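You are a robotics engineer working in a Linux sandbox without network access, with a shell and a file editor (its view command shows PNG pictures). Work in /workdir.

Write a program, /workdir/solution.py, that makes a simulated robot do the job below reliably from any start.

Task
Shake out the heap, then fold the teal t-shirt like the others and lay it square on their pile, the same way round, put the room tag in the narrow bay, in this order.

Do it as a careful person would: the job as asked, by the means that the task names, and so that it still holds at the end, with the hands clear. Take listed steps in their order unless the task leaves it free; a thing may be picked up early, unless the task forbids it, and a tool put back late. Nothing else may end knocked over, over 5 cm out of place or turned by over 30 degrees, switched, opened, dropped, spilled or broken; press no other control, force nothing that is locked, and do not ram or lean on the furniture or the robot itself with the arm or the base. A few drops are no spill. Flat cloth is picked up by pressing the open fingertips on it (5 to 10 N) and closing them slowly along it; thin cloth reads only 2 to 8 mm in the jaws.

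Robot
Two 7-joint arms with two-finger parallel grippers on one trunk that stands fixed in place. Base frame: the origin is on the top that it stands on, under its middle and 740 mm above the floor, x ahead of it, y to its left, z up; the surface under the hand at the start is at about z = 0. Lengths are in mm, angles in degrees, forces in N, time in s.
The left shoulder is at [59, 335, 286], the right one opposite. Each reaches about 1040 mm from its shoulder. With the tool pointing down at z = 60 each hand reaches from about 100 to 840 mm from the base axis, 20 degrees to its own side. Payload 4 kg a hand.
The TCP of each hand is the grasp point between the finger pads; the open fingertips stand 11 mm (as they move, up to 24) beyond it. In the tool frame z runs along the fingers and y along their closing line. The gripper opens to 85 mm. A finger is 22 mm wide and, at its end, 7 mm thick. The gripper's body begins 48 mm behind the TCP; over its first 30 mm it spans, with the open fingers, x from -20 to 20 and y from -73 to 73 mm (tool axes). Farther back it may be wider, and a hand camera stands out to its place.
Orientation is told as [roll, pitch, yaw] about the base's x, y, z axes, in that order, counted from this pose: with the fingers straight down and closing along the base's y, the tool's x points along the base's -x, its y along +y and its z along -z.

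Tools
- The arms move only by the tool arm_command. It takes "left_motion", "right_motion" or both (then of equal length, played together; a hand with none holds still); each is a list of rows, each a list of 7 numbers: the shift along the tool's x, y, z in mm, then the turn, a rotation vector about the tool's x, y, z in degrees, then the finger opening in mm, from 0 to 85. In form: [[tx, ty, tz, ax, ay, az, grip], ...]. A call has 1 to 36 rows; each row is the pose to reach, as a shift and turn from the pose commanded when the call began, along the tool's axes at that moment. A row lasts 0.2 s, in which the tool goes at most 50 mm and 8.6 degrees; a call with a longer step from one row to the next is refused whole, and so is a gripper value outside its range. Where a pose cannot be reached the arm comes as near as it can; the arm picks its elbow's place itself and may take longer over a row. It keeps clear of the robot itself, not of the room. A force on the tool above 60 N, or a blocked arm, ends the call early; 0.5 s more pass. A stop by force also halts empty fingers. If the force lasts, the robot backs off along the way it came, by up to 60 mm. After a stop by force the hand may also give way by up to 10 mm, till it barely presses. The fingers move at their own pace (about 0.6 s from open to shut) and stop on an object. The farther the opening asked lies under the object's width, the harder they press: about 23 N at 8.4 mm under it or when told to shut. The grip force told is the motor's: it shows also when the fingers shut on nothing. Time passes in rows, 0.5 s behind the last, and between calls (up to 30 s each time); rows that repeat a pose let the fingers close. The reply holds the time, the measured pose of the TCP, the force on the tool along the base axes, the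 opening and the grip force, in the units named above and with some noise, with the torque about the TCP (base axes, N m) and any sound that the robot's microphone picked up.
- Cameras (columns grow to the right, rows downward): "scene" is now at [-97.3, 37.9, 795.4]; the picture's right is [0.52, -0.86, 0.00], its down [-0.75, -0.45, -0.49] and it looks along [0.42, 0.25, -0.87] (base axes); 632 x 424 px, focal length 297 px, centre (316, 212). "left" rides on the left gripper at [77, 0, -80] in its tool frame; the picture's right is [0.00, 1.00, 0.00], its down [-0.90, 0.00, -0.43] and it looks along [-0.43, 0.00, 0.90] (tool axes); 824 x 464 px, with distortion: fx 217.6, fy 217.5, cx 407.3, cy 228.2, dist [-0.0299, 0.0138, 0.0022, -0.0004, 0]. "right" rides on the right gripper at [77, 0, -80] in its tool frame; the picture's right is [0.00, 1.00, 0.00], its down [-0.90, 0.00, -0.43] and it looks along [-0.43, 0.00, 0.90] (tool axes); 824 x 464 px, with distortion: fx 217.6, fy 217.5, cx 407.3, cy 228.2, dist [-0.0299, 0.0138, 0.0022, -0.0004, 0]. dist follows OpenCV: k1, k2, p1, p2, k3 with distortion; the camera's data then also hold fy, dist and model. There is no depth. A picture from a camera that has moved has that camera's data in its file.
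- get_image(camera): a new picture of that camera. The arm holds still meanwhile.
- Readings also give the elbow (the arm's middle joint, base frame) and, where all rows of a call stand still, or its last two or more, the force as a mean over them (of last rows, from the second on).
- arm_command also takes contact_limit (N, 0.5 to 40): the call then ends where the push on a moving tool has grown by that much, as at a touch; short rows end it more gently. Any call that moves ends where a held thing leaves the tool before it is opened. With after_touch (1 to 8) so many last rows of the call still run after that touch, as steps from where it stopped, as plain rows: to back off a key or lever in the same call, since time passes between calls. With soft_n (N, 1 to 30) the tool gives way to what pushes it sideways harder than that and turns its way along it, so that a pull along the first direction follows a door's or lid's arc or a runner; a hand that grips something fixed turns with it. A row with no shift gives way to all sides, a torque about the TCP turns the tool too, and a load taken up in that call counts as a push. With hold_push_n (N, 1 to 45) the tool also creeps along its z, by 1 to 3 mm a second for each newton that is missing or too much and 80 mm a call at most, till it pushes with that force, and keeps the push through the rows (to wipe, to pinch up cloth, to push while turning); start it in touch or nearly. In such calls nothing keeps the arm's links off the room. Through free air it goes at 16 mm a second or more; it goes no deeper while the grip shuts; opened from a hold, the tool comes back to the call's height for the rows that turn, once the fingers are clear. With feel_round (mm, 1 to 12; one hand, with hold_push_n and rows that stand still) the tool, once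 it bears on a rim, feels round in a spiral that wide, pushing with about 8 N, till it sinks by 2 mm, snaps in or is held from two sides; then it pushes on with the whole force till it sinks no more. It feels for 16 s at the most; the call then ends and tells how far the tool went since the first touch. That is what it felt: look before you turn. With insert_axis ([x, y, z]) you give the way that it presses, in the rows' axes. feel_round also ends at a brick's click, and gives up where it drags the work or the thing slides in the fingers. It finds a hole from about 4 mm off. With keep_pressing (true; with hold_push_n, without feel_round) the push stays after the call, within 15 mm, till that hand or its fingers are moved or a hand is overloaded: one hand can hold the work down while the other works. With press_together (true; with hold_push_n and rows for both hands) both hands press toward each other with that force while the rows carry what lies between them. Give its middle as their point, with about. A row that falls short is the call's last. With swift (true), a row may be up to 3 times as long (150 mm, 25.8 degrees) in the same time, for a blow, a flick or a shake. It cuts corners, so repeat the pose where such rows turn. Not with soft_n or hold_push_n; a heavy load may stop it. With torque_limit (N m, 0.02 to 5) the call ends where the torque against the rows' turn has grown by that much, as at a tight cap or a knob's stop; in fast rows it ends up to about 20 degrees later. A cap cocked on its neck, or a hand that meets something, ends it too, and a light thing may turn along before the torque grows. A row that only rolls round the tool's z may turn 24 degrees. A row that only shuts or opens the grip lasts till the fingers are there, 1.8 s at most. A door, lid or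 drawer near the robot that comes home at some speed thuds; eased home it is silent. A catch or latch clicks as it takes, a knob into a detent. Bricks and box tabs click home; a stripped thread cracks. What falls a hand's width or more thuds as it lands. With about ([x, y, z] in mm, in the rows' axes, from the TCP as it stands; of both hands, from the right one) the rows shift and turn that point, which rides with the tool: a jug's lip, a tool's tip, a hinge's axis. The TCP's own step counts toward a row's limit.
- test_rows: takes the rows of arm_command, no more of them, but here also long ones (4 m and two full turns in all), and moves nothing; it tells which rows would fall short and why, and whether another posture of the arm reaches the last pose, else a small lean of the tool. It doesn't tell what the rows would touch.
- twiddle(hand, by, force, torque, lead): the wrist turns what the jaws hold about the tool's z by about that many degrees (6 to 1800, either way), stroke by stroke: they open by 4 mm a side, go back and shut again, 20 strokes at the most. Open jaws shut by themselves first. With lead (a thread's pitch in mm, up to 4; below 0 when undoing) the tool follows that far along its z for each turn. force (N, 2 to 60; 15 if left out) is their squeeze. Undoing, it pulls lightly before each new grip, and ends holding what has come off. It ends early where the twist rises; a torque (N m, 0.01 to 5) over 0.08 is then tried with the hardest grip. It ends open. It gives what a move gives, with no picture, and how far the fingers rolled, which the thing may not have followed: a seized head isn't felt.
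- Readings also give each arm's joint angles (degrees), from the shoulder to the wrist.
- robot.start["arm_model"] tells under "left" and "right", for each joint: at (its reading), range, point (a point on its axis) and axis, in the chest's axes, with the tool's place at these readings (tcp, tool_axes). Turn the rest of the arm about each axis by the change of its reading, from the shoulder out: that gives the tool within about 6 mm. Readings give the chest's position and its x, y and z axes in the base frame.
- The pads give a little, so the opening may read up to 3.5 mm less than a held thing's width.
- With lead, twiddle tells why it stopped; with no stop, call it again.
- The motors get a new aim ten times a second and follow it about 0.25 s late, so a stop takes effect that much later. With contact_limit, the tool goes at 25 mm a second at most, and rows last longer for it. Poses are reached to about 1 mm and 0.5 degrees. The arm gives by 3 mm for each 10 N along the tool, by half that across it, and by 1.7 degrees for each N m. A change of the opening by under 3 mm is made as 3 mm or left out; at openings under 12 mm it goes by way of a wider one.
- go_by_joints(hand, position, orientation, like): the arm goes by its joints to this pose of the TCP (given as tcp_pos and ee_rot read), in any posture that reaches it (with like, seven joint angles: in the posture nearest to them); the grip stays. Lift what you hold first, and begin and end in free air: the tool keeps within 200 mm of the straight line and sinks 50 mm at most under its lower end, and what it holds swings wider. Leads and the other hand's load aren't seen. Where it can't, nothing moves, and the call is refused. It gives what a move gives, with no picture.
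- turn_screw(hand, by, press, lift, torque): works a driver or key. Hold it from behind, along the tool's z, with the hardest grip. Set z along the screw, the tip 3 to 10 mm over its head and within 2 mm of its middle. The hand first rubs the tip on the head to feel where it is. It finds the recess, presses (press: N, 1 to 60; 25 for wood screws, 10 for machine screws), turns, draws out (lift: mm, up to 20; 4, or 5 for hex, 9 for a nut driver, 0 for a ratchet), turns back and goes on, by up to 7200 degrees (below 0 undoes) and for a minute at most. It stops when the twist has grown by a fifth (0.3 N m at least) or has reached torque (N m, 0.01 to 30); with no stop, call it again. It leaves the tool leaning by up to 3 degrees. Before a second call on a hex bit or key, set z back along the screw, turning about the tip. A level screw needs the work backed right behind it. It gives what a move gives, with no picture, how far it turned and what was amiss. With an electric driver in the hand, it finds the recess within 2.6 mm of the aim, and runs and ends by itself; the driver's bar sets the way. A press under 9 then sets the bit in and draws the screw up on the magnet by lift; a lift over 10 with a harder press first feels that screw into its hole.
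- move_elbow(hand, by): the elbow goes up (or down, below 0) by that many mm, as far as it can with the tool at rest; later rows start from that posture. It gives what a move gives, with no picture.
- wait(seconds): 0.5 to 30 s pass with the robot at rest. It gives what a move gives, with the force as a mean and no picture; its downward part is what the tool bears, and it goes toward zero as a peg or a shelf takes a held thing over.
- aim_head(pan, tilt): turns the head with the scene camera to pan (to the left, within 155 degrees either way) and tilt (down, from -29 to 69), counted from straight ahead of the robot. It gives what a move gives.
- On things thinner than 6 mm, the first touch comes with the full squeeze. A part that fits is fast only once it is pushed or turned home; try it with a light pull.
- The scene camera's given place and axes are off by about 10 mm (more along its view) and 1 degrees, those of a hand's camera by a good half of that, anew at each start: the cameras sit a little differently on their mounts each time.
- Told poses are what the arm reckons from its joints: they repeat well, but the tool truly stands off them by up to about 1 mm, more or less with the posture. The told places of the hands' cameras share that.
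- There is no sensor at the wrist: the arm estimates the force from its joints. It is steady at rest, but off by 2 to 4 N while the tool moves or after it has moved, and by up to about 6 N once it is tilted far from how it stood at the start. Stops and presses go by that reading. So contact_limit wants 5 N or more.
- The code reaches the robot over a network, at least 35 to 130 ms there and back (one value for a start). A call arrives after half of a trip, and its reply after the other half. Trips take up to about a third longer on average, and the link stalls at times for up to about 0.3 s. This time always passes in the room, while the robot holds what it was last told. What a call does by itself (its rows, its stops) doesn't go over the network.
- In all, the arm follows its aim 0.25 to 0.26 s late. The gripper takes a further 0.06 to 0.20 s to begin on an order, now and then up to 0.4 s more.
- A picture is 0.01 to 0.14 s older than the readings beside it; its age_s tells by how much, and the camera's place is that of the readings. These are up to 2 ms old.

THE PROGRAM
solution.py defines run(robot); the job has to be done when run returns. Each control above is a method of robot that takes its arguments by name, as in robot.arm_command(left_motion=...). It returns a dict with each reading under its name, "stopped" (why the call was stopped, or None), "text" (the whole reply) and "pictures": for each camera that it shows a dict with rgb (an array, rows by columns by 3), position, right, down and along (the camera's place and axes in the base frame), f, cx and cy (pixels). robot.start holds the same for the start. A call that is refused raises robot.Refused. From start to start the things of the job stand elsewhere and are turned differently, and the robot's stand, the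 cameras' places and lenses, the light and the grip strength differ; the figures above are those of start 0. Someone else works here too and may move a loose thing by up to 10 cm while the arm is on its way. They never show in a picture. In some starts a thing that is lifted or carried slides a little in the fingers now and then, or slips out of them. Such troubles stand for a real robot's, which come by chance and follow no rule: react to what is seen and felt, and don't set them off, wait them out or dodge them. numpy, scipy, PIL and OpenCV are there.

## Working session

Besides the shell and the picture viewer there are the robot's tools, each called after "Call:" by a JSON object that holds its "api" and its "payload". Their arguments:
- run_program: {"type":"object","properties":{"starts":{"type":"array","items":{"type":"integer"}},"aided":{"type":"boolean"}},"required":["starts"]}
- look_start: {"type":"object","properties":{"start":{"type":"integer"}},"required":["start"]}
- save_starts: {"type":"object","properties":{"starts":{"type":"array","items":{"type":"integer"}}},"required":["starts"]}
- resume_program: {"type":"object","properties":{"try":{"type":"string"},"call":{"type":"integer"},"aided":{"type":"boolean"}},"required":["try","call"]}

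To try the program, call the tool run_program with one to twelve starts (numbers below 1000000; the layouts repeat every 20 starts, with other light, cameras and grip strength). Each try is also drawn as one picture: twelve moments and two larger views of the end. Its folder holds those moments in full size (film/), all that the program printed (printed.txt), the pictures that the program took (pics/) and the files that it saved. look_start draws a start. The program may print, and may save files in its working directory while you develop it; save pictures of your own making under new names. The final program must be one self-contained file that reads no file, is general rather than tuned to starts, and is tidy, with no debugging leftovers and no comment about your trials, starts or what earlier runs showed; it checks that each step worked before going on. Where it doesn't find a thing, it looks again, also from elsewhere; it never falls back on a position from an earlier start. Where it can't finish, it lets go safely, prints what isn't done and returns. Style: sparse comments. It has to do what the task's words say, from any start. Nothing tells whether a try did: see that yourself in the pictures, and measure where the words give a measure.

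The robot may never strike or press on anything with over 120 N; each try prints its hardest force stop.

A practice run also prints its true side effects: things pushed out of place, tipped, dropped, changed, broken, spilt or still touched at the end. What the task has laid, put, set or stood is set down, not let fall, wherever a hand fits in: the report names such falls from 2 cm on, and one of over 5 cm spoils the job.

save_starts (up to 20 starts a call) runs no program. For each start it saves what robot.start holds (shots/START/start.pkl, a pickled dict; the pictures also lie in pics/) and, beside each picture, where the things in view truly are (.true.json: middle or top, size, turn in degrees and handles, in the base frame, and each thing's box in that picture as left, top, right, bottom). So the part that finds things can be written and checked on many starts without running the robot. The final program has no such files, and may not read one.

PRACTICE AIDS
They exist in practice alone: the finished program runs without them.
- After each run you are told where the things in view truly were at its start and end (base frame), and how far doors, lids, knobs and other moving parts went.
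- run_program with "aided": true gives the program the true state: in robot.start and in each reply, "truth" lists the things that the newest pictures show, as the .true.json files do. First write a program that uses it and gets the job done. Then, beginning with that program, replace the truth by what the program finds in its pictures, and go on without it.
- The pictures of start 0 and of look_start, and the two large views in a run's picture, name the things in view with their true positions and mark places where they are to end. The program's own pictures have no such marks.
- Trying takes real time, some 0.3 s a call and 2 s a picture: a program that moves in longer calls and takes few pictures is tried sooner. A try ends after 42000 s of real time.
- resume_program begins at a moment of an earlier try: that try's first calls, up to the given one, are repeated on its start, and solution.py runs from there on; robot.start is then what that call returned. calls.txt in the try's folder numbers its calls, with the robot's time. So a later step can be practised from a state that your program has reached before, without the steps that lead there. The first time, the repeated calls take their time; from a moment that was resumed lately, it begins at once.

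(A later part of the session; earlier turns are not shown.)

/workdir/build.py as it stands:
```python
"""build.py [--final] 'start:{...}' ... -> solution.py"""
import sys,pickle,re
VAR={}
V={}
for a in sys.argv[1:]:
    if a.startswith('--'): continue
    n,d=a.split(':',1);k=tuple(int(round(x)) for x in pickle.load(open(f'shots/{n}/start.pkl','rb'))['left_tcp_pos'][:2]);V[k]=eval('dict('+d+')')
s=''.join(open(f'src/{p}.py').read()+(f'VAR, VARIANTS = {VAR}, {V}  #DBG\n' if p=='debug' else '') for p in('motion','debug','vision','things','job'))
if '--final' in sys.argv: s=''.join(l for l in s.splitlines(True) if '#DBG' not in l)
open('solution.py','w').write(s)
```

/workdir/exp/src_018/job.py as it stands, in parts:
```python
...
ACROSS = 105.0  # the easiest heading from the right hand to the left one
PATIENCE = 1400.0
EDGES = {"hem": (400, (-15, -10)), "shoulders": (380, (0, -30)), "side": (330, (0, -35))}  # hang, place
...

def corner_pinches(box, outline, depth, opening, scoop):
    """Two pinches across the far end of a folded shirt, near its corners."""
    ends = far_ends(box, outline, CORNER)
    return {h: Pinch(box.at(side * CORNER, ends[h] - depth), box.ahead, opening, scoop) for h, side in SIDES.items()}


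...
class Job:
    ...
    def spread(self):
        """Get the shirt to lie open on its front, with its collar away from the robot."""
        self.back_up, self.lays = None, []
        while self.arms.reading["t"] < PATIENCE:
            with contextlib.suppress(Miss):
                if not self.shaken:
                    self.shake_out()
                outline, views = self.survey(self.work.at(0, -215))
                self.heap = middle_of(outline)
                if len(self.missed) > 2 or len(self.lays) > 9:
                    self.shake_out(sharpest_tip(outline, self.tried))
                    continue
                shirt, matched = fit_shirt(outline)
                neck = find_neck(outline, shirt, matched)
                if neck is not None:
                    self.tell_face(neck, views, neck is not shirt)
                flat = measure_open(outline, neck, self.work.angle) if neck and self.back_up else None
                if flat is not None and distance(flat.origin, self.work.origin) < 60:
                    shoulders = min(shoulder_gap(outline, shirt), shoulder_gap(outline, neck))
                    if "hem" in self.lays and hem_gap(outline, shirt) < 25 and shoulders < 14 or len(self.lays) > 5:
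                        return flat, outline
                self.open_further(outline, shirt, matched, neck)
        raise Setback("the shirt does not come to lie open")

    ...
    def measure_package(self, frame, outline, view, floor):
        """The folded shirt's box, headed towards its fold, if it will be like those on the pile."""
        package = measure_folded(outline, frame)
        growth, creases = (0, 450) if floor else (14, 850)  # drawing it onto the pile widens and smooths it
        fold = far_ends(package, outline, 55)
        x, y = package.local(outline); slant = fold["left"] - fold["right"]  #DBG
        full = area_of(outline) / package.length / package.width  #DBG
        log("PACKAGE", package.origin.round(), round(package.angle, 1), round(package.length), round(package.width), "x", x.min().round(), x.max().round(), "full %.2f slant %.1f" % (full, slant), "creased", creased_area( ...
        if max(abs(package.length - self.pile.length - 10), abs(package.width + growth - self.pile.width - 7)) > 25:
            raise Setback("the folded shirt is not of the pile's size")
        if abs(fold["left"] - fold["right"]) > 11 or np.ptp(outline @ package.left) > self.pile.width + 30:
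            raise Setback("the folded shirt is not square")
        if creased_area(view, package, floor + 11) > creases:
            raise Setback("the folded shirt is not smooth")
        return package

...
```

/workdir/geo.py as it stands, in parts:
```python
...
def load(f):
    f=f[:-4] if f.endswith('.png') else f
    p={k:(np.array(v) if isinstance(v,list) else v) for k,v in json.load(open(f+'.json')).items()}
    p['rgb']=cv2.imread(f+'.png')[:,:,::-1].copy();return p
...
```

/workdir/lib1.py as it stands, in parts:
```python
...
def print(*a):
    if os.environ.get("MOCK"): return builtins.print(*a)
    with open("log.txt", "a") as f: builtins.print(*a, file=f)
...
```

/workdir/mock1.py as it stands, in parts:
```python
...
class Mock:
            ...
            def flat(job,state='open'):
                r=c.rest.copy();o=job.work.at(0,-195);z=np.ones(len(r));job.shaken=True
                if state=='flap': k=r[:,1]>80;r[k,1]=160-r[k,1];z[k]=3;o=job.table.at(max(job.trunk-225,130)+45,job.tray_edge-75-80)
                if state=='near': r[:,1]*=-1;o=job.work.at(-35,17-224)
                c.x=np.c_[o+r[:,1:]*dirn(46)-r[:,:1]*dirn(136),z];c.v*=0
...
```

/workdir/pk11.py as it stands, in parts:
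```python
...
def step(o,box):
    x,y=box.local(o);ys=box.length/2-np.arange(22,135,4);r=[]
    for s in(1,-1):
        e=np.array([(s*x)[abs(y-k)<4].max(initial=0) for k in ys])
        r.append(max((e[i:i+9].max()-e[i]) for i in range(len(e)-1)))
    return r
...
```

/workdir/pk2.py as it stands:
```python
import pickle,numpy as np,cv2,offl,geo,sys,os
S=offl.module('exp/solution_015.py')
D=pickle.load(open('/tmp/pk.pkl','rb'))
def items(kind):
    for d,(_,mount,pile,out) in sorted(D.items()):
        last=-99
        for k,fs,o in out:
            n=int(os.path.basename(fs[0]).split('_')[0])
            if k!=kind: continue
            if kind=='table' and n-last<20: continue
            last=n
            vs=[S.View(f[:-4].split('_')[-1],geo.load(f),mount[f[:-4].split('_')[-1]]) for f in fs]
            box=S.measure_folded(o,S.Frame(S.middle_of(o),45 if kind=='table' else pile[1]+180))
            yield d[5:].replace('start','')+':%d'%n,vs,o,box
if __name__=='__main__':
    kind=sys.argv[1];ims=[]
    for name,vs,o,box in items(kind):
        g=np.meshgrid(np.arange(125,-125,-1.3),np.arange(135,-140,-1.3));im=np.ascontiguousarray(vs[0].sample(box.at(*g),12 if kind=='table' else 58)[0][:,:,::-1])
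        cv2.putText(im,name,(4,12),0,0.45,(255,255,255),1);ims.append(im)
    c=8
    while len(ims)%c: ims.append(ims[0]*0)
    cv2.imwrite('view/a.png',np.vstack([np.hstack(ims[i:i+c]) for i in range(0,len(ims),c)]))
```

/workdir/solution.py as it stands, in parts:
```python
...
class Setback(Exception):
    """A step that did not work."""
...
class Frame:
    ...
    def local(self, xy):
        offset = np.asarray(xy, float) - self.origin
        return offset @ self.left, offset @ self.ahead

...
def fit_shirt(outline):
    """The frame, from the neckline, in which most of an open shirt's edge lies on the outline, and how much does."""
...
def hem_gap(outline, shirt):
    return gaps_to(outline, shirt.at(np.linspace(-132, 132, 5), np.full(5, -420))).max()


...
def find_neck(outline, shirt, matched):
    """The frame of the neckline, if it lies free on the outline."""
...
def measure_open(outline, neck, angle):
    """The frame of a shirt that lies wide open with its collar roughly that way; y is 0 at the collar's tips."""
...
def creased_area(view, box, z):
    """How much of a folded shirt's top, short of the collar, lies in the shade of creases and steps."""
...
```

```bash
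cd /workdir && python - <<'E'
p='src/job.py';s=open(p).read()
def rep(a,b):
    global s
    assert s.count(a)==1,a
    s=s.replace(a,b)
rep("PATIENCE = 1400.0","PATIENCE = 1600.0")
rep('''def corner_pinches(box''','''def sticking_out(box, outline):
    """The largest step outwards along a folded shirt's sides, from its fold on, as a loose sleeve makes it."""
    x, y = box.local(outline)
    sides = np.array([[(side * x)[abs(y - level) < 4].max(initial=0) for level in box.length / 2 - np.arange(22, 135, 4)]
                      for side in (1, -1)])
    return max((sides[:, k:] - sides[:, :-k]).max() for k in range(1, 9))


def corner_pinches(box''')
rep('''                    if "hem" in self.lays and hem_gap(outline, shirt) < 25 and shoulders < 14 or len(self.lays) > 5:
                        return flat, outline
''','''                    x = flat.local(outline)[0]
                    smooth = hem_gap(outline, shirt) < 25 and shoulders < 14 and min(x.max(), -x.min()) > 184
                    if "hem" in self.lays and smooth or len(self.lays) > 5:
                        return flat, outline
''')
rep('''        if creased_area(view, package, floor + 11) > creases:
''','''        if sticking_out(package, outline) > 15:
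            raise Setback("a sleeve sticks out of the folded shirt")
        if creased_area(view, package, floor + 11) > creases:
''')
open(p,'w').write(s)
E
python build.py && python - <<'E'
import importlib,numpy as np,pickle,sys
sys.path.insert(0,'.')
import pk2,pk11
import importlib.util
sp=importlib.util.spec_from_file_location('sol','solution.py');m=importlib.util.module_from_spec(sp);sp.loader.exec_module(m)
for k in('table','pile'):
    print(k,[(n,round(m.sticking_out(b,o)),round(max(pk11.step(o,b)))) for n,vs,o,b in pk2.items(k) if m.sticking_out(b,o)>9])
for n,(p,o,ext,area) in pickle.load(open('/tmp/open.pkl','rb')):
    sh,mt=m.fit_shirt(o);nk=m.find_neck(o,sh,mt)
    fl=m.measure_open(o,nk,sh.angle) if nk else None
    if fl:
        x=fl.local(o)[0]
        if min(ext)<192 or min(x.max(),-x.min())<190: print(n,np.round(ext),round(x.max()),round(-x.min()))
    else: print(n,'none')
E
rm -f log.txt; awk 'length>120 && !/#DBG/' solution.py
```

```text
table [('012_14:92', 17, 17), ('013_15:94', 9, 9), ('014_25:94', 20, 20), ('017_152:146', 10, 10), ('018_164:282', 29, 29), ('018_164:492', 28, 28), ('018_169:104', 21, 21), ('018_6:201', 11, 11)]
pile [('012_6:116', 10, 10), ('014_25:117', 14, 14), ('017_150:149', 9, 9), ('018_160:115', 9, 9), ('018_161:116', 12, 12), ('018_164:302', 25, 25), ('018_167:128', 12, 12), ('018_169:124', 23, 23)]
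FIT [ 208. -199.] 228 1164
COLLAR 2.21 -2 gap 8 hem 4 shoulder 11 5
OPEN sides [ 157. -158.] angle -134.1 -134 y -418.0 15.0 hem -412.0 x -188.0 192.0 area 133973
012_14:92 [187. 196.] 192 188
FIT [524. 229.] 44 1176
COLLAR 2.24 1 gap 14 hem 5 shoulder 12 3
OPEN sides [ 160. -160.] angle 44.7 45 y -412.0 13.0 hem -409.0 x -198.0 205.0 area 135870
FIT [553. 177.] 42 1116
COLLAR 1.07 3 gap 12 hem 7 shoulder 7 2
OPEN sides [ 156. -156.] angle 44.7 45 y -421.0 13.0 hem -411.0 x -194.0 196.0 area 134478
012_4:91 [202. 189.] 196 194
FIT [539. 177.] 44 1218
COLLAR 1.47 -5 gap 13 hem 6 shoulder 22 5
OPEN sides [ 155. -155.] angle 43.9 39 y -414.0 17.0 hem -411.0 x -194.0 229.0 area 136361
FIT [500. 284.] 46 1320
COLLAR 2.02 -2 gap 9 hem 10 shoulder 12 3
OPEN sides [ 156. -156.] angle 44.9 44 y -418.0 15.0 hem -413.0 x -241.0 220.0 area 140004
FIT [544. 187.] 46 1212
COLLAR 1.47 2 gap 11 hem 7 shoulder 9 6
OPEN sides [ 157. -157.] angle 48.3 48 y -421.0 13.0 hem -415.0 x -205.0 200.0 area 137086
FIT [565. 181.] 42 930
COLLAR 1.68 -1 gap 18 hem 8 shoulder 11 10
OPEN sides [ 155. -154.] angle 44.3 41 y -411.0 16.0 hem -407.0 x -172.0 197.0 area 129212
012_7:94 [202. 167.] 197 172
FIT [553. 182.] 42 1140
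COLLAR 1.19 3 gap 8 hem 11 shoulder 6 5
OPEN sides [ 158. -157.] angle 43.9 45 y -417.0 13.0 hem -413.0 x -203.0 197.0 area 134744
FIT [490. 289.] 46 1068
COLLAR 2.15 -4 gap 11 hem 10 shoulder 16 5
OPEN sides [ 153. -154.] angle 45.3 42 y -419.0 16.0 hem -414.0 x -193.0 186.0 area 133428
012_9:118 [185. 195.] 186 193
FIT [484. 313.] 40 996
COLLAR 1.85 2 gap 19 hem 9 shoulder 16 3
OPEN sides [ 149. -149.] angle 42.0 42 y -413.0 13.0 hem -410.0 x -211.0 215.0 area 133591
FIT [506. 280.] 44 1068
COLLAR 2.18 0 gap 9 hem 12 shoulder 9 3
OPEN sides [ 155. -155.] angle 44.4 44 y -417.0 15.0 hem -409.0 x -202.0 189.0 area 131701
013_10:122 [190. 201.] 189 202
FIT [511. 234.] 46 1224
COLLAR 1.85 -3 gap 5 hem 6 shoulder 9 4
OPEN sides [ 159. -158.] angle 44.5 43 y -419.0 16.0 hem -417.0 x -227.0 215.0 area 137392
FIT [495. 121.] 42 1236
COLLAR 1.33 -1 gap 11 hem 3 shoulder 18 8
OPEN sides [ 158. -158.] angle 43.5 41 y -418.0 15.0 hem -415.0 x -198.0 198.0 area 137260
FIT [481. 276.] 46 1098
COLLAR 1.45 -5 gap 18 hem 8 shoulder 17 2
OPEN sides [ 152. -153.] angle 43.3 41 y -415.0 16.0 hem -413.0 x -200.0 190.0 area 133817
013_15:94 [183. 206.] 190 200
FIT [547. 178.] 44 1104
COLLAR 1.06 1 gap 4 hem 9 shoulder 7 5
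OPEN sides [ 157. -156.] angle 45.2 45 y -423.0 13.0 hem -416.0 x -202.0 205.0 area 135974
FIT [557. 173.] 44 912
COLLAR 1.35 -1 gap 16 hem 16 shoulder 15 5
OPEN sides [ 150. -150.] angle 44.2 43 y -414.0 14.0 hem -405.0 x -188.0 207.0 area 131216
013_7:148 [207. 188.] 207 188
FIT [502. 283.] 46 1302
COLLAR 1.58 -4 gap 11 hem 7 shoulder 19 4
OPEN sides [ 159. -159.] angle 46.6 42 y -416.0 18.0 hem -412.0 x -193.0 209.0 area 135726
014_21:96 [210. 191.] 209 193
FIT [476. 270.] 46 936
COLLAR 2.68 -4 gap 17 hem 15 shoulder 16 4
OPEN sides [ 154. -154.] angle 43.8 42 y -412.0 16.0 hem -409.0 x -191.0 198.0 area 132377
FIT [522. 236.] 48 990
COLLAR 1.42 -2 gap 11 hem 20 shoulder 10 4
OPEN sides [ 149. -148.] angle 45.8 46 y -415.0 13.0 hem -410.0 x -228.0 193.0 area 132962
014_23:94 [190. 232.] 193 228
FIT [548. 182.] 42 1080
COLLAR 1.49 -1 gap 11 hem 7 shoulder 13 3
OPEN sides [ 156. -156.] angle 43.3 41 y -419.0 15.0 hem -406.0 x -200.0 191.0 area 132684
FIT [503. 291.] 44 1272
COLLAR 1.41 -3 gap 7 hem 5 shoulder 15 6
OPEN sides [ 159. -159.] angle 44.0 41 y -419.0 16.0 hem -416.0 x -203.0 196.0 area 138240
FIT [544. 178.] 44 1182
COLLAR 1.48 -1 gap 7 hem 13 shoulder 11 6
OPEN sides [ 157. -157.] angle 43.2 43 y -419.0 12.0 hem -415.0 x -191.0 180.0 area 134229
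014_26:92 [178. 192.] 180 191
FIT [550. 182.] 44 948
COLLAR 3.93 0 gap 18 hem 4 shoulder 17 3
OPEN sides [ 154. -154.] angle 42.6 44 y -425.0 3.0 hem -421.0 x -196.0 193.0 area 132707
014_27:123 [190. 199.] 193 196
FIT [538. 186.] 46 1206
COLLAR 1.8 -4 gap 12 hem 5 shoulder 17 6
OPEN sides [ 158. -157.] angle 44.9 42 y -416.0 15.0 hem -413.0 x -201.0 191.0 area 137563
014_28:92 [188. 203.] 191 201
FIT [494. 286.] 44 1266
COLLAR 1.46 -6 gap 17 hem 9 shoulder 22 6
OPEN sides [ 159. -159.] angle 43.2 38 y -413.0 18.0 hem -406.0 x -216.0 188.0 area 136322
014_37:109 [186. 218.] 188 216
FIT [465. 330.] 42 990
COLLAR 2.97 -2 gap 12 hem 5 shoulder 13 4
OPEN sides [ 154. -154.] angle 41.5 40 y -416.0 16.0 hem -413.0 x -203.0 202.0 area 135116
FIT [483. 266.] 46 1290
COLLAR 1.81 -2 gap 4 hem 5 shoulder 9 5
OPEN sides [ 158. -158.] angle 46.7 44 y -429.0 17.0 hem -419.0 x -196.0 199.0 area 137891
FIT [526. 226.] 42 1020
COLLAR 1.6 -3 gap 22 hem 4 shoulder 20 11
OPEN sides [ 158. -158.] angle 43.8 39 y -407.0 18.0 hem -402.0 x -195.0 202.0 area 134668
015_143:129 [206. 192.] 202 195
FIT [534. 200.] 46 1122
COLLAR 3.12 -2 gap 11 hem 10 shoulder 15 8
OPEN sides [ 155. -156.] angle 45.1 44 y -413.0 15.0 hem -410.0 x -235.0 196.0 area 136573
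FIT [507. 297.] 44 942
COLLAR 3.61 -4 gap 14 hem 13 shoulder 16 4
OPEN sides [ 152. -152.] angle 45.9 44 y -430.0 12.0 hem -418.0 x -201.0 189.0 area 131367
015_145:96 [193. 197.] 189 201
FIT [548. 186.] 46 1254
COLLAR 1.47 1 gap 9 hem 6 shoulder 9 2
OPEN sides [ 156. -156.] angle 45.6 47 y -416.0 13.0 hem -414.0 x -193.0 203.0 area 135531
FIT [545. 186.] 44 1020
COLLAR 1.71 -4 gap 10 hem 14 shoulder 16 4
OPEN sides [ 155. -155.] angle 44.2 40 y -418.0 15.0 hem -413.0 x -195.0 185.0 area 132611
015_147:96 [186. 194.] 185 195
FIT [544. 186.] 46 1188
COLLAR 1.21 -2 gap 4 hem 10 shoulder 11 6
OPEN sides [ 158. -158.] angle 46.3 44 y -422.0 15.0 hem -417.0 x -188.0 184.0 area 135413
015_148:867 [185. 188.] 184 188
FIT [459. 295.] 54 870
COLLAR 4.14 -1 gap 18 hem 13 shoulder 19 6
OPEN sides [ 151. -151.] angle 55.4 54 y -425.0 4.0 hem -416.0 x -211.0 189.0 area 131445
015_149:109 [192. 208.] 189 211
FIT [492. 280.] 44 1194
COLLAR 1.34 -4 gap 13 hem 10 shoulder 22 5
OPEN sides [ 158. -158.] angle 44.5 40 y -419.0 18.0 hem -409.0 x -218.0 186.0 area 136293
017_150:129 [187. 216.] 186 218
FIT [517. 220.] 42 1230
COLLAR 1.71 -4 gap 13 hem 3 shoulder 19 5
OPEN sides [ 157. -157.] angle 41.4 38 y -414.0 14.0 hem -413.0 x -206.0 197.0 area 136892
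FIT [547. 187.] 42 1092
COLLAR 1.5 -2 gap 14 hem 5 shoulder 18 5
OPEN sides [ 156. -156.] angle 42.0 40 y -413.0 14.0 hem -408.0 x -233.0 176.0 area 134131
017_152:146 [177. 233.] 176 233
FIT [496. 142.] 44 1134
COLLAR 1.47 -5 gap 18 hem 2 shoulder 20 7
OPEN sides [ 160. -160.] angle 42.9 39 y -411.0 17.0 hem -408.0 x -196.0 209.0 area 136508
FIT [ 181. -165.] 222 1320
COLLAR 2.41 2 gap 4 hem 8 shoulder 11 6
OPEN sides [ 156. -156.] angle -137.9 -136 y -423.0 15.0 hem -419.0 x -229.0 242.0 area 142464
FIT [490. 270.] 46 966
COLLAR 2.06 1 gap 9 hem 5 shoulder 11 3
OPEN sides [ 154. -154.] angle 47.5 47 y -417.0 14.0 hem -412.0 x -227.0 199.0 area 134779
FIT [545. 187.] 42 1008
COLLAR 1.85 0 gap 7 hem 8 shoulder 7 5
OPEN sides [ 154. -153.] angle 43.3 42 y -421.0 13.0 hem -416.0 x -168.0 195.0 area 129947
017_156:94 [199. 164.] 195 168
FIT [497. 287.] 46 1266
COLLAR 1.85 -3 gap 5 hem 6 shoulder 12 8
OPEN sides [ 158. -158.] angle 45.7 43 y -425.0 17.0 hem -419.0 x -191.0 176.0 area 136533
017_157:210 [176. 192.] 176 191
FIT [507. 229.] 46 1038
COLLAR 1.52 -2 gap 8 hem 20 shoulder 9 6
OPEN sides [ 155. -155.] angle 46.1 44 y -421.0 13.0 hem -408.0 x -221.0 201.0 area 134079
FIT [480. 273.] 46 1038
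COLLAR 2.14 -4 gap 11 hem 13 shoulder 20 6
OPEN sides [ 155. -155.] angle 45.7 42 y -418.0 17.0 hem -411.0 x -213.0 199.0 area 135362
FIT [470. 328.] 46 1056
COLLAR 1.99 -7 gap 17 hem 6 shoulder 20 4
OPEN sides [ 155. -155.] angle 45.9 39 y -414.0 19.0 hem -411.0 x -192.0 202.0 area 132750
FIT [503. 282.] 44 1116
COLLAR 4.51 -2 gap 17 hem 2 shoulder 24 3
OPEN sides [ 157. -156.] angle 44.3 44 y -424.0 3.0 hem -422.0 x -198.0 199.0 area 134808
FIT [484. 256.] 44 1224
COLLAR 1.9 0 gap 11 hem 3 shoulder 11 4
OPEN sides [ 158. -158.] angle 45.4 44 y -415.0 15.0 hem -411.0 x -215.0 209.0 area 137421
FIT [517. 235.] 48 1158
COLLAR 1.15 0 gap 10 hem 4 shoulder 9 2
OPEN sides [ 157. -157.] angle 48.2 48 y -411.0 13.0 hem -406.0 x -193.0 202.0 area 133430
FIT [546. 181.] 44 942
COLLAR 2.54 0 gap 13 hem 6 shoulder 13 1
OPEN sides [ 155. -154.] angle 46.0 44 y -413.0 16.0 hem -407.0 x -190.0 191.0 area 131108
018_164:107 [197. 185.] 191 190
FIT [545. 187.] 44 1038
COLLAR 1.58 -4 gap 19 hem 7 shoulder 21 5
OPEN sides [ 156. -156.] angle 43.7 40 y -410.0 16.0 hem -406.0 x -207.0 180.0 area 132899
018_164:282 [180. 207.] 180 207
FIT [552. 174.] 44 1194
COLLAR 0.79 0 gap 5 hem 3 shoulder 7 8
OPEN sides [ 159. -159.] angle 46.3 44 y -427.0 15.0 hem -416.0 x -182.0 188.0 area 134120
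018_164:492 [193. 175.] 188 182
FIT [563. 180.] 44 1056
COLLAR 2.93 1 gap 19 hem 8 shoulder 13 8
OPEN sides [ 157. -157.] angle 46.5 45 y -409.0 15.0 hem -404.0 x -196.0 202.0 area 132580
018_164:596 [207. 191.] 202 196
FIT [503. 288.] 46 1044
COLLAR 1.99 -4 gap 13 hem 10 shoulder 20 3
OPEN sides [ 155. -155.] angle 45.4 42 y -414.0 16.0 hem -409.0 x -184.0 202.0 area 133128
018_165:91 [200. 186.] 202 184
FIT [511. 285.] 48 1152
COLLAR 1.37 1 gap 12 hem 13 shoulder 10 6
OPEN sides [ 157. -157.] angle 50.0 49 y -414.0 15.0 hem -411.0 x -179.0 207.0 area 133439
018_165:232 [211. 174.] 207 179
FIT [ 259. -111.] 224 1206
COLLAR 1.08 -1 gap 2 hem 6 shoulder 7 8
OPEN sides [ 155. -155.] angle -136.0 -137 y -426.0 13.0 hem -422.0 x -239.0 209.0 area 139619
FIT [542. 183.] 44 1332
COLLAR 1.43 -3 gap 8 hem 3 shoulder 18 8
OPEN sides [ 159. -159.] angle 44.2 41 y -420.0 15.0 hem -414.0 x -200.0 206.0 area 138670
FIT [543. 186.] 44 1344
COLLAR 0.85 0 gap 3 hem 4 shoulder 7 5
OPEN sides [ 160. -160.] angle 43.3 44 y -423.0 13.0 hem -419.0 x -216.0 198.0 area 139511
FIT [498. 287.] 48 1266
COLLAR 1.62 -1 gap 8 hem 10 shoulder 10 5
OPEN sides [ 156. -156.] angle 47.0 47 y -415.0 14.0 hem -413.0 x -213.0 182.0 area 135891
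018_169:104 [180. 215.] 182 213
FIT [541. 187.] 46 1116
COLLAR 1.19 -3 gap 13 hem 7 shoulder 17 2
OPEN sides [ 155. -155.] angle 45.0 43 y -413.0 15.0 hem -410.0 x -222.0 198.0 area 135420
FIT [538. 198.] 48 882
COLLAR 1.96 -6 gap 19 hem 18 shoulder 17 3
OPEN sides [ 151. -152.] angle 46.3 42 y -411.0 18.0 hem -408.0 x -186.0 203.0 area 129974
018_4:419 [197. 189.] 203 186
FIT [551. 176.] 46 1236
COLLAR 1.72 1 gap 13 hem 5 shoulder 13 6
OPEN sides [ 157. -158.] angle 48.0 47 y -419.0 13.0 hem -414.0 x -199.0 200.0 area 138528
    sides = np.array([[(side * x)[abs(y - level) < 4].max(initial=0) for level in box.length / 2 - np.arange(22, 135, 4)]
```

```bash
cd /workdir && python - <<'E'
p='src/job.py';s=open(p).read()
a='''    sides = np.array([[(side * x)[abs(y - level) < 4].max(initial=0) for level in box.length / 2 - np.arange(22, 135, 4)]
                      for side in (1, -1)])
'''
b='''    levels = box.length / 2 - np.arange(22, 135, 4)
    sides = np.array([[(side * x)[abs(y - level) < 4].max(initial=0) for level in levels] for side in (1, -1)])
'''
assert a in s
open(p,'w').write(s.replace(a,b))
E
python build.py && timeout 570 sh mk.sh 1 9 | tail -30
```

```text
--- 9
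PLACE trunk 385 tray 582 top 540.0
MOVE 2 {'swift': True} t=15.9 miss 0 r [330, -560, 290, -90, -6, 5] w 85.0 q[-10,15,40,92,-8,85,141] 
PACKAGE [259.  21.] 45.8 233 152 x -79.0 81.0 full 0.96 slant 0.7 creased 18.0
MOVE 7 {'swift': True} t=689.3 miss 0 r [330, -560, 290, -90, -6, 5] w 50.0 q[-70,17,-39,90,9,85,120] 
PACKAGE [624. 394.] 674.8 234 197 x -113.0 113.0 full 0.91 slant -3.9 creased 31.5
SETBACK the folded shirt is not square
MOVE 3  t=717.3 miss 0 l [601, 391, 280, -174, 0, 0] w 50.0 q[-16,35,-20,60,11,86,-7] r [330, -560, 290, -90, -6, 5] w 50.0 q[-25,13,20,91,-4,84,135] 
SETBACK the shirt does not unfold
MOVE 2  t=745.2 miss 0 r [290, 259, 310, -82, 1, 2] w 50.0 q[66,49,-12,26,10,103,27] 
  !!SHORT left 7 22 [301. 252. 514.] 15 2 50 [-26.  -2. -42.  73.   0. 113.  24.]
MOVE 22 {'swift': True} t=813.5 miss 0 l [334, -55, 500, -220, 7, -10] w 2.4 q[29,22,-51,46,22,106,-28] 
PACKAGE [259.  24.] 43.8 233 155 x -86.0 83.0 full 0.93 slant -5.0 creased 0.0
MOVE 7 {'swift': True} t=1238.0 miss 0 r [330, -560, 290, -90, -6, 5] w 50.0 q[-4,16,49,92,-10,85,144] 
PACKAGE [611. 390.] 674.1 245 162 x -101.0 93.0 full 0.90 slant -14.7 creased 6.75
SETBACK the folded shirt is not of the pile's size
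MOVE 3  t=1264.6 miss 0 l [583, 390, 280, -173, 0, 0] w 50.0 q[2,31,17,66,-9,84,6] r [330, -560, 290, -90, -6, 5] w 50.0 q[-13,14,36,92,-7,85,140] 
SETBACK the shirt does not unfold
MOVE 2  t=1292.6 miss 0 r [290, 259, 310, -82, 1, 2] w 50.0 q[69,49,4,27,-3,103,30] 
SETBACK the shirt does not come to lie open
MOVE 3  t=1624.4 miss 0 l [356, 361, 67, -184, 0, 0] w 60.0 q[-4,21,3,131,-3,28,13] r [679, 38, 67, -45, 2, 1] w 60.0 q[27,71,-19,25,18,83,100] 
SETBACK the shirt does not come to lie open
MOVE 3  t=1627.2 miss 0 l [356, 361, 180, -184, -7, -1] w 70.0 q[-3,12,4,115,-1,61,12] r [679, 38, 180, -45, 6, 3] w 70.0 q[27,62,-20,25,18,88,100] 
TAG IN BAY (array([25., -0.]), 0)
MOVE 8 {'swift': True} t=1653.6 miss 0 l [480, 330, 290, -90, 0, 0] w 85.0 q[7,15,9,87,-3,78,-87] 
== start 9 t 1654 awake 1020
```

```bash
cd /workdir && cp -r src exp/src_019 && python build.py --final && wc -l solution.py && awk 'length>120' solution.py; grep -n -E 'DBG|log\(|snap\(|truth|VAR|open\(|pickle|import |#' solution.py; python -m pyflakes solution.py 2>&1 | head; python - <<'E'
import ast,re
s=open('solution.py').read();t=ast.parse(s)
names=[n.name for n in ast.walk(t) if isinstance(n,(ast.FunctionDef,ast.ClassDef))]
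names+=[x.id for n in t.body if isinstance(n,ast.Assign) for tg in n.targets for x in ast.walk(tg) if isinstance(x,ast.Name)]
print('unused',[n for n in names if len(re.findall(r'\b'+n+r'\b',s))<2])
for f in ast.walk(t):
    if isinstance(f,ast.FunctionDef):
        st={x.id for x in ast.walk(f) if isinstance(x,ast.Name) and isinstance(x.ctx,ast.Store)}|{a.arg for a in f.args.args}
        ld={x.id for x in ast.walk(f) if isinstance(x,ast.Name) and isinstance(x.ctx,ast.Load)}
        if st-ld-{'_','self'}: print(f.name,st-ld-{'_','self'})
print(re.findall(r'\n\n\n\n+',s).__len__())
E
tail -32 solution.py
```

```text
1350 solution.py
2:import contextlib
3:import itertools
4:from collections import namedtuple
6:import cv2
7:import numpy as np
8:from scipy.optimize import least_squares
9:from scipy.spatial.transform import Rotation
14:STEEPEST = 78.0  # an upright upper arm lets the shoulder flip
16:YAW, GRIP, LEAN = 3, 4, slice(5, 7)  # a pose: x, y, z of the shut fingertips, yaw, opening, lean (2)
19:# Balls (x, y, z, radius) that stand for a hand, from its fingertips, and for the mast and the arms' feet.
27:NECKLINE = np.array([[0, 18, 27, 36, 45, 54, 63, 72],  # along the outline, sideways, up
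310:            seen &= y < 0.1 + np.clip(abs(x) - 0.55, 0, 0.1)  # the fingers hide the rest
319:    return np.log(f[..., 0] / f[..., 1]), np.log(f[..., 1] / f[..., 2]), f[..., 1]
389:    light = np.log(chroma(rgb)[2])
537:    light = np.log(chroma(rgb)[2])
559:    light = np.log(chroma(rgb)[2])
582:    red, blue = red - np.median(red[wood]), np.log(light) - yellow
594:                stands_out = (redder > 0.07).sum() + 0.5 * (redder < -0.4).sum() >= 3  # from wood, or beside the shirt
664:    light = np.log(chroma(rgb)[2])
673:def measure_open(outline, neck, angle):
705:    shade = cv2.morphologyEx(np.log(chroma(rgb)[2]), cv2.MORPH_BLACKHAT, disc(9))
710:# One finger stays at xy; the other comes from that way, leaning by the scoop.
718:ACROSS = 105.0  # the easiest heading from the right hand to the left one
720:EDGES = {"hem": (400, (-15, -10)), "shoulders": (380, (0, -30)), "side": (330, (0, -35))}  # hang, place
792:    # Looking
877:    # Handling cloth
971:    # Shaking out and spreading
994:        aside = 225 + 0.6 * max(570 - self.tray_edge, 0)  # keeps the hem off the mast
1063:        way = 1 if self.back_up else -1  # the left hand is to take the wearer's left side
1092:                flat = measure_open(outline, neck, self.work.angle) if neck and self.back_up else None
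1102:    # Folding
1112:        if side < 0:  # both fingers have to stand on the table
1156:        growth, creases = (0, 450) if floor else (14, 850)  # drawing it onto the pile widens and smooths it
1244:    # The tag
1304:        if distance(tag.origin, SHOULDER["right"][:2]) < 135:  # too near the other arm's foot for wide open jaws
python3.13: No module named pyflakes
unused []
0
        lean = tilt * bay.ahead
        high = z + (110 if self.pile.covers(np.linspace(arms.xy("left"), before), 170, 160).any() else 36)
        self.carry({"left": [self.risen("left", high), arms.aim("left", before, high, yaw, lean=lean)]})
        arms.raise_elbows(["left"])
        self.carry({"left": [arms.aim("left", xy, z + 36, yaw, lean=lean) for xy in (before, spot)]}, pace=35)
        self.set_down(arms.aim("left", spot, z + BAY_FLOOR, yaw, lean=lean))
        arms.go({"left": [self.risen("left", 150)]})
        view = self.eyes.view("left")
        bay, self.tag = find_bay(view, bay) or self.look_at_bay(), find_tag(view, spot, 100, BAY_FLOOR + TAG_HEIGHT)
        if self.tag is None or not bay.covers(self.tag.corners(), 112, 32).all():
            raise Setback("the tag does not lie in the narrow bay")

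    def see_through(self, step, tries, what):
        """Try a step till it has worked, letting go safely after each setback."""
        for _ in range(tries):
            try:
                step()
                return True
            except (Setback, self.robot.Refused) as setback:
                why = setback
            with contextlib.suppress(Setback, self.robot.Refused):
                self.put_down()
        print(f"Not done: {what}, as {why}.")
        return False


def run(robot):
    job = Job(robot)
    if job.see_through(job.look_round, 2, "the whole job"):
        job.see_through(job.do_shirt, 6, "folding the shirt and laying it on the pile")
        job.see_through(job.do_tag, 8, "putting the tag in the narrow bay")
        job.see_through(lambda: job.park("left"), 2, "drawing the hand back")
```

Call:
{"api": "run_program", "payload": {"starts": [170,171,172,173,174,175,176,177,178,179], "aided": false}}

```text
start 170: the program ran to its end; ended at 290 s after 140 calls; force stops 0; side effects: none; picture: runs/019_start170/film.png
truly, at the start (base frame, mm): teal t-shirt middle [480.0, 705.0, 32.0], its own corners (two of the hem, then the upper outer ends) [[422.0, 651.0, 1.0], [472.0, 703.0, 1.0], [581.0, 660.0, 1.0], [389.0, 729.0, 1.0]], the middle of its top edge [559.0, 741.0, 5.0], 21% lying open; room tag middle [142.0, -180.0, 9.0], turned 33.0 degrees; narrow bay top [694.0, 290.0, 6.0], turned 47.0 degrees; folded yellow t-shirt middle [584.0, 397.0, 37.0], turned 47.0 degrees; folded red t-shirt middle [575.0, 401.0, 16.0], turned 46.0 degrees; washing tray middle [602.0, 377.0, 9.0], turned 47.0 degrees; red tape gun middle [303.0, 791.0, 29.0], turned 45.0 degrees
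truly, at the end (base frame, mm): teal t-shirt middle [590.0, 394.0, 62.0], its own corners (two of the hem, then the upper outer ends) [[538.0, 435.0, 64.0], [567.0, 478.0, 59.0], [616.0, 467.0, 54.0], [555.0, 374.0, 63.0]], the middle of its top edge [512.0, 453.0, 49.0], 28% lying open; room tag middle [679.0, 273.0, 15.0], turned 47.0 degrees; narrow bay top [694.0, 290.0, 6.0], turned 47.0 degrees; folded yellow t-shirt middle [584.0, 397.0, 37.0], turned 47.0 degrees; folded red t-shirt middle [575.0, 401.0, 16.0], turned 46.0 degrees; washing tray middle [602.0, 377.0, 9.0], turned 47.0 degrees

start 171: the program ran to its end; ended at 237 s after 127 calls; force stops 0; side effects: none; picture: runs/019_start171/film.png
truly, at the start (base frame, mm): teal t-shirt middle [509.0, 675.0, 32.0], its own corners (two of the hem, then the upper outer ends) [[458.0, 614.0, 1.0], [502.0, 673.0, 1.0], [615.0, 644.0, 1.0], [415.0, 688.0, 1.0]], the middle of its top edge [583.0, 721.0, 5.0], 21% lying open; room tag middle [185.0, -243.0, 9.0], turned 27.0 degrees; narrow bay top [768.0, 278.0, 6.0], turned 58.0 degrees; folded yellow t-shirt middle [639.0, 360.0, 37.0], turned 59.0 degrees; folded red t-shirt middle [627.0, 359.0, 16.0], turned 58.0 degrees; washing tray middle [660.0, 344.0, 9.0], turned 58.0 degrees
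truly, at the end (base frame, mm): teal t-shirt middle [650.0, 353.0, 61.0], its own corners (two of the hem, then the upper outer ends) [[591.0, 364.0, 55.0], [597.0, 405.0, 65.0], [660.0, 407.0, 57.0], [602.0, 340.0, 56.0]], the middle of its top edge [549.0, 404.0, 49.0], 28% lying open; room tag middle [756.0, 255.0, 15.0], turned 59.0 degrees; narrow bay top [768.0, 278.0, 6.0], turned 58.0 degrees; folded yellow t-shirt middle [639.0, 360.0, 37.0], turned 59.0 degrees; folded red t-shirt middle [627.0, 359.0, 16.0], turned 58.0 degrees; washing tray middle [660.0, 344.0, 9.0], turned 58.0 degrees

start 172: the program ran to its end; ended at 241 s after 120 calls; force stops 0; side effects: none; picture: runs/019_start172/film.png
truly, at the start (base frame, mm): teal t-shirt middle [532.0, 620.0, 32.0], its own corners (two of the hem, then the upper outer ends) [[475.0, 565.0, 1.0], [525.0, 618.0, 1.0], [634.0, 577.0, 1.0], [440.0, 643.0, 1.0]], the middle of its top edge [611.0, 657.0, 5.0], 21% lying open; room tag middle [220.0, -271.0, 9.0], turned 58.0 degrees; narrow bay top [753.0, 193.0, 6.0], turned 35.0 degrees; red tape gun middle [373.0, 720.0, 29.0], turned 45.0 degrees
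truly, at the end (base frame, mm): teal t-shirt middle [670.0, 315.0, 62.0], its own corners (two of the hem, then the upper outer ends) [[611.0, 375.0, 58.0], [664.0, 404.0, 64.0], [698.0, 349.0, 62.0], [639.0, 330.0, 57.0]], the middle of its top edge [618.0, 396.0, 51.0], 26% lying open; room tag middle [732.0, 177.0, 15.0], turned 35.0 degrees; narrow bay top [753.0, 193.0, 6.0], turned 35.0 degrees; folded yellow t-shirt middle [667.0, 320.0, 37.0], turned 36.0 degrees; folded red t-shirt middle [667.0, 329.0, 16.0], turned 34.0 degrees; washing tray middle [680.0, 297.0, 9.0], turned 35.0 degrees

start 173: the program ran to its end; ended at 234 s after 121 calls; force stops 0; side effects: none; picture: runs/019_start173/film.png
truly, at the start (base frame, mm): teal t-shirt middle [459.0, 553.0, 32.0], its own corners (two of the hem, then the upper outer ends) [[407.0, 493.0, 1.0], [452.0, 551.0, 1.0], [564.0, 519.0, 1.0], [366.0, 568.0, 1.0]], the middle of its top edge [534.0, 597.0, 5.0], 21% lying open; room tag middle [161.0, -336.0, 9.0], turned 43.0 degrees; narrow bay top [675.0, 133.0, 6.0], turned 36.0 degrees; red tape gun middle [303.0, 650.0, 29.0], turned 45.0 degrees; folded yellow t-shirt middle [587.0, 258.0, 37.0], turned 37.0 degrees
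truly, at the end (base frame, mm): teal t-shirt middle [596.0, 257.0, 62.0], its own corners (two of the hem, then the upper outer ends) [[547.0, 313.0, 64.0], [581.0, 343.0, 62.0], [635.0, 278.0, 57.0], [562.0, 267.0, 56.0]], the middle of its top edge [545.0, 342.0, 50.0], 25% lying open; room tag middle [664.0, 125.0, 15.0], turned 38.0 degrees; narrow bay top [682.0, 142.0, 6.0], turned 38.0 degrees; folded yellow t-shirt middle [590.0, 263.0, 37.0], turned 38.0 degrees; folded red t-shirt middle [589.0, 272.0, 16.0], turned 37.0 degrees; washing tray middle [605.0, 242.0, 9.0], turned 38.0 degrees

start 174: the program ran to its end; ended at 623 s after 298 calls; force stops 0; side effects: none; picture: runs/019_start174/film.png
truly, at the start (base frame, mm): teal t-shirt middle [472.0, 527.0, 32.0], its own corners (two of the hem, then the upper outer ends) [[428.0, 461.0, 1.0], [466.0, 524.0, 1.0], [581.0, 507.0, 1.0], [378.0, 529.0, 1.0]], the middle of its top edge [541.0, 580.0, 5.0], 20% lying open; room tag middle [160.0, -325.0, 9.0], turned 39.0 degrees; narrow bay top [690.0, 161.0, 6.0], turned 51.0 degrees; red tape gun middle [303.0, 650.0, 29.0], turned 45.0 degrees; folded yellow t-shirt middle [572.0, 258.0, 37.0], turned 52.0 degrees; folded red t-shirt middle [560.0, 260.0, 16.0], turned 51.0 degrees; washing tray middle [591.0, 240.0, 9.0], turned 51.0 degrees
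truly, at the end (base frame, mm): teal t-shirt middle [588.0, 241.0, 60.0], its own corners (two of the hem, then the upper outer ends) [[517.0, 259.0, 57.0], [546.0, 313.0, 69.0], [553.0, 255.0, 57.0], [546.0, 251.0, 58.0]], the middle of its top edge [507.0, 312.0, 50.0], 29% lying open; room tag middle [674.0, 142.0, 15.0], turned 50.0 degrees; narrow bay top [690.0, 161.0, 6.0], turned 51.0 degrees; folded yellow t-shirt middle [572.0, 258.0, 37.0], turned 52.0 degrees; folded red t-shirt middle [560.0, 260.0, 16.0], turned 51.0 degrees; washing tray middle [591.0, 240.0, 9.0], turned 51.0 degrees

start 175: the program ran to its end; ended at 276 s after 129 calls; force stops 0; side effects: none; picture: runs/019_start175/film.png
truly, at the start (base frame, mm): teal t-shirt middle [464.0, 656.0, 32.0], its own corners (two of the hem, then the upper outer ends) [[411.0, 597.0, 1.0], [457.0, 654.0, 1.0], [569.0, 620.0, 1.0], [371.0, 672.0, 1.0]], the middle of its top edge [540.0, 699.0, 5.0], 21% lying open; room tag middle [143.0, -198.0, 9.0], turned 42.0 degrees; narrow bay top [714.0, 287.0, 6.0], turned 51.0 degrees; folded yellow t-shirt middle [596.0, 385.0, 37.0], turned 52.0 degrees; folded red t-shirt middle [585.0, 387.0, 16.0], turned 50.0 degrees; washing tray middle [615.0, 367.0, 9.0], turned 51.0 degrees; red tape gun middle [303.0, 791.0, 29.0], turned 45.0 degrees
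truly, at the end (base frame, mm): teal t-shirt middle [610.0, 378.0, 61.0], its own corners (two of the hem, then the upper outer ends) [[552.0, 471.0, 60.0], [532.0, 403.0, 60.0], [582.0, 388.0, 61.0], [623.0, 381.0, 52.0]], the middle of its top edge [533.0, 461.0, 55.0], 27% lying open; room tag middle [698.0, 267.0, 15.0], turned 51.0 degrees; narrow bay top [714.0, 287.0, 6.0], turned 51.0 degrees; folded yellow t-shirt middle [596.0, 385.0, 37.0], turned 52.0 degrees; folded red t-shirt middle [585.0, 387.0, 16.0], turned 50.0 degrees; washing tray middle [615.0, 367.0, 9.0], turned 51.0 degrees

start 176: the program ran to its end; ended at 240 s after 120 calls; force stops 0; side effects: none; picture: runs/019_start176/film.png
truly, at the start (base frame, mm): teal t-shirt middle [534.0, 619.0, 32.0], its own corners (two of the hem, then the upper outer ends) [[485.0, 557.0, 1.0], [527.0, 617.0, 1.0], [641.0, 591.0, 1.0], [440.0, 629.0, 1.0]], the middle of its top edge [606.0, 667.0, 5.0], 20% lying open; room tag middle [220.0, -255.0, 9.0], turned 29.0 degrees; narrow bay top [788.0, 236.0, 6.0], turned 54.0 degrees; folded yellow t-shirt middle [666.0, 329.0, 37.0], turned 54.0 degrees; folded red t-shirt middle [654.0, 329.0, 16.0], turned 53.0 degrees; red tape gun middle [373.0, 720.0, 29.0], turned 45.0 degrees; washing tray middle [686.0, 311.0, 9.0], turned 54.0 degrees
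truly, at the end (base frame, mm): teal t-shirt middle [680.0, 319.0, 61.0], its own corners (two of the hem, then the upper outer ends) [[625.0, 346.0, 66.0], [645.0, 366.0, 59.0], [673.0, 397.0, 62.0], [655.0, 286.0, 56.0]], the middle of its top edge [589.0, 387.0, 49.0], 29% lying open; room tag middle [773.0, 217.0, 15.0], turned 53.0 degrees; narrow bay top [788.0, 236.0, 6.0], turned 54.0 degrees; folded yellow t-shirt middle [666.0, 329.0, 37.0], turned 54.0 degrees; folded red t-shirt middle [654.0, 329.0, 16.0], turned 53.0 degrees; washing tray middle [686.0, 311.0, 9.0], turned 54.0 degrees

start 177: the program ran to its end; ended at 261 s after 129 calls; force stops 0; side effects: none; picture: runs/019_start177/film.png
truly, at the start (base frame, mm): teal t-shirt middle [496.0, 696.0, 32.0], its own corners (two of the hem, then the upper outer ends) [[437.0, 643.0, 1.0], [488.0, 695.0, 1.0], [596.0, 651.0, 1.0], [404.0, 722.0, 1.0]], the middle of its top edge [575.0, 732.0, 5.0], 21% lying open; room tag middle [156.0, -178.0, 9.0], turned 61.0 degrees; narrow bay top [713.0, 292.0, 6.0], turned 49.0 degrees; red tape gun middle [303.0, 791.0, 29.0], turned 45.0 degrees; folded yellow t-shirt middle [600.0, 395.0, 37.0], turned 49.0 degrees; folded red t-shirt middle [590.0, 398.0, 16.0], turned 48.0 degrees; washing tray middle [618.0, 376.0, 9.0], turned 49.0 degrees
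truly, at the end (base frame, mm): teal t-shirt middle [608.0, 390.0, 61.0], its own corners (two of the hem, then the upper outer ends) [[537.0, 407.0, 59.0], [563.0, 465.0, 57.0], [631.0, 477.0, 55.0], [593.0, 439.0, 68.0]], the middle of its top edge [525.0, 443.0, 50.0], 29% lying open; room tag middle [697.0, 271.0, 15.0], turned 48.0 degrees; narrow bay top [713.0, 292.0, 6.0], turned 49.0 degrees; folded yellow t-shirt middle [600.0, 395.0, 37.0], turned 49.0 degrees; folded red t-shirt middle [590.0, 398.0, 16.0], turned 48.0 degrees; washing tray middle [618.0, 376.0, 9.0], turned 49.0 degrees

start 178: the program ran to its end; ended at 307 s after 150 calls; force stops 0; side effects: none; picture: runs/019_start178/film.png
truly, at the start (base frame, mm): teal t-shirt middle [520.0, 657.0, 32.0], its own corners (two of the hem, then the upper outer ends) [[467.0, 598.0, 1.0], [513.0, 654.0, 1.0], [625.0, 621.0, 1.0], [427.0, 673.0, 1.0]], the middle of its top edge [596.0, 699.0, 5.0], 20% lying open; room tag middle [168.0, -237.0, 9.0], turned 64.0 degrees; narrow bay top [757.0, 273.0, 6.0], turned 52.0 degrees; folded yellow t-shirt middle [637.0, 369.0, 37.0], turned 53.0 degrees; folded red t-shirt middle [625.0, 370.0, 16.0], turned 51.0 degrees; red tape gun middle [338.0, 756.0, 29.0], turned 45.0 degrees; washing tray middle [657.0, 351.0, 9.0], turned 52.0 degrees
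truly, at the end (base frame, mm): teal t-shirt middle [649.0, 360.0, 63.0], its own corners (two of the hem, then the upper outer ends) [[593.0, 389.0, 59.0], [633.0, 438.0, 59.0], [679.0, 411.0, 58.0], [620.0, 346.0, 65.0]], the middle of its top edge [569.0, 428.0, 49.0], 28% lying open; room tag middle [742.0, 252.0, 15.0], turned 52.0 degrees; narrow bay top [757.0, 273.0, 6.0], turned 52.0 degrees; folded yellow t-shirt middle [637.0, 369.0, 37.0], turned 53.0 degrees; folded red t-shirt middle [626.0, 370.0, 16.0], turned 51.0 degrees; washing tray middle [657.0, 351.0, 9.0], turned 52.0 degrees

start 179: the program ran to its end; ended at 517 s after 272 calls; force stops 0; side effects: none; picture: runs/019_start179/film.png
truly, at the start (base frame, mm): teal t-shirt middle [471.0, 701.0, 32.0], its own corners (two of the hem, then the upper outer ends) [[419.0, 641.0, 1.0], [464.0, 699.0, 1.0], [576.0, 667.0, 1.0], [378.0, 715.0, 1.0]], the middle of its top edge [546.0, 745.0, 5.0], 20% lying open; room tag middle [128.0, -195.0, 9.0], turned 31.0 degrees; narrow bay top [681.0, 290.0, 6.0], turned 46.0 degrees; folded yellow t-shirt middle [572.0, 397.0, 37.0], turned 47.0 degrees; folded red t-shirt middle [564.0, 402.0, 16.0], turned 46.0 degrees; washing tray middle [589.0, 377.0, 9.0], turned 46.0 degrees
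truly, at the end (base frame, mm): teal t-shirt middle [574.0, 386.0, 62.0], its own corners (two of the hem, then the upper outer ends) [[496.0, 409.0, 62.0], [542.0, 439.0, 53.0], [575.0, 419.0, 58.0], [553.0, 427.0, 71.0]], the middle of its top edge [489.0, 448.0, 49.0], 27% lying open; room tag middle [670.0, 274.0, 15.0], turned 48.0 degrees; narrow bay top [685.0, 293.0, 6.0], turned 48.0 degrees; folded yellow t-shirt middle [569.0, 391.0, 37.0], turned 48.0 degrees; folded red t-shirt middle [561.0, 397.0, 16.0], turned 47.0 degrees; washing tray middle [591.0, 377.0, 9.0], turned 48.0 degrees
```

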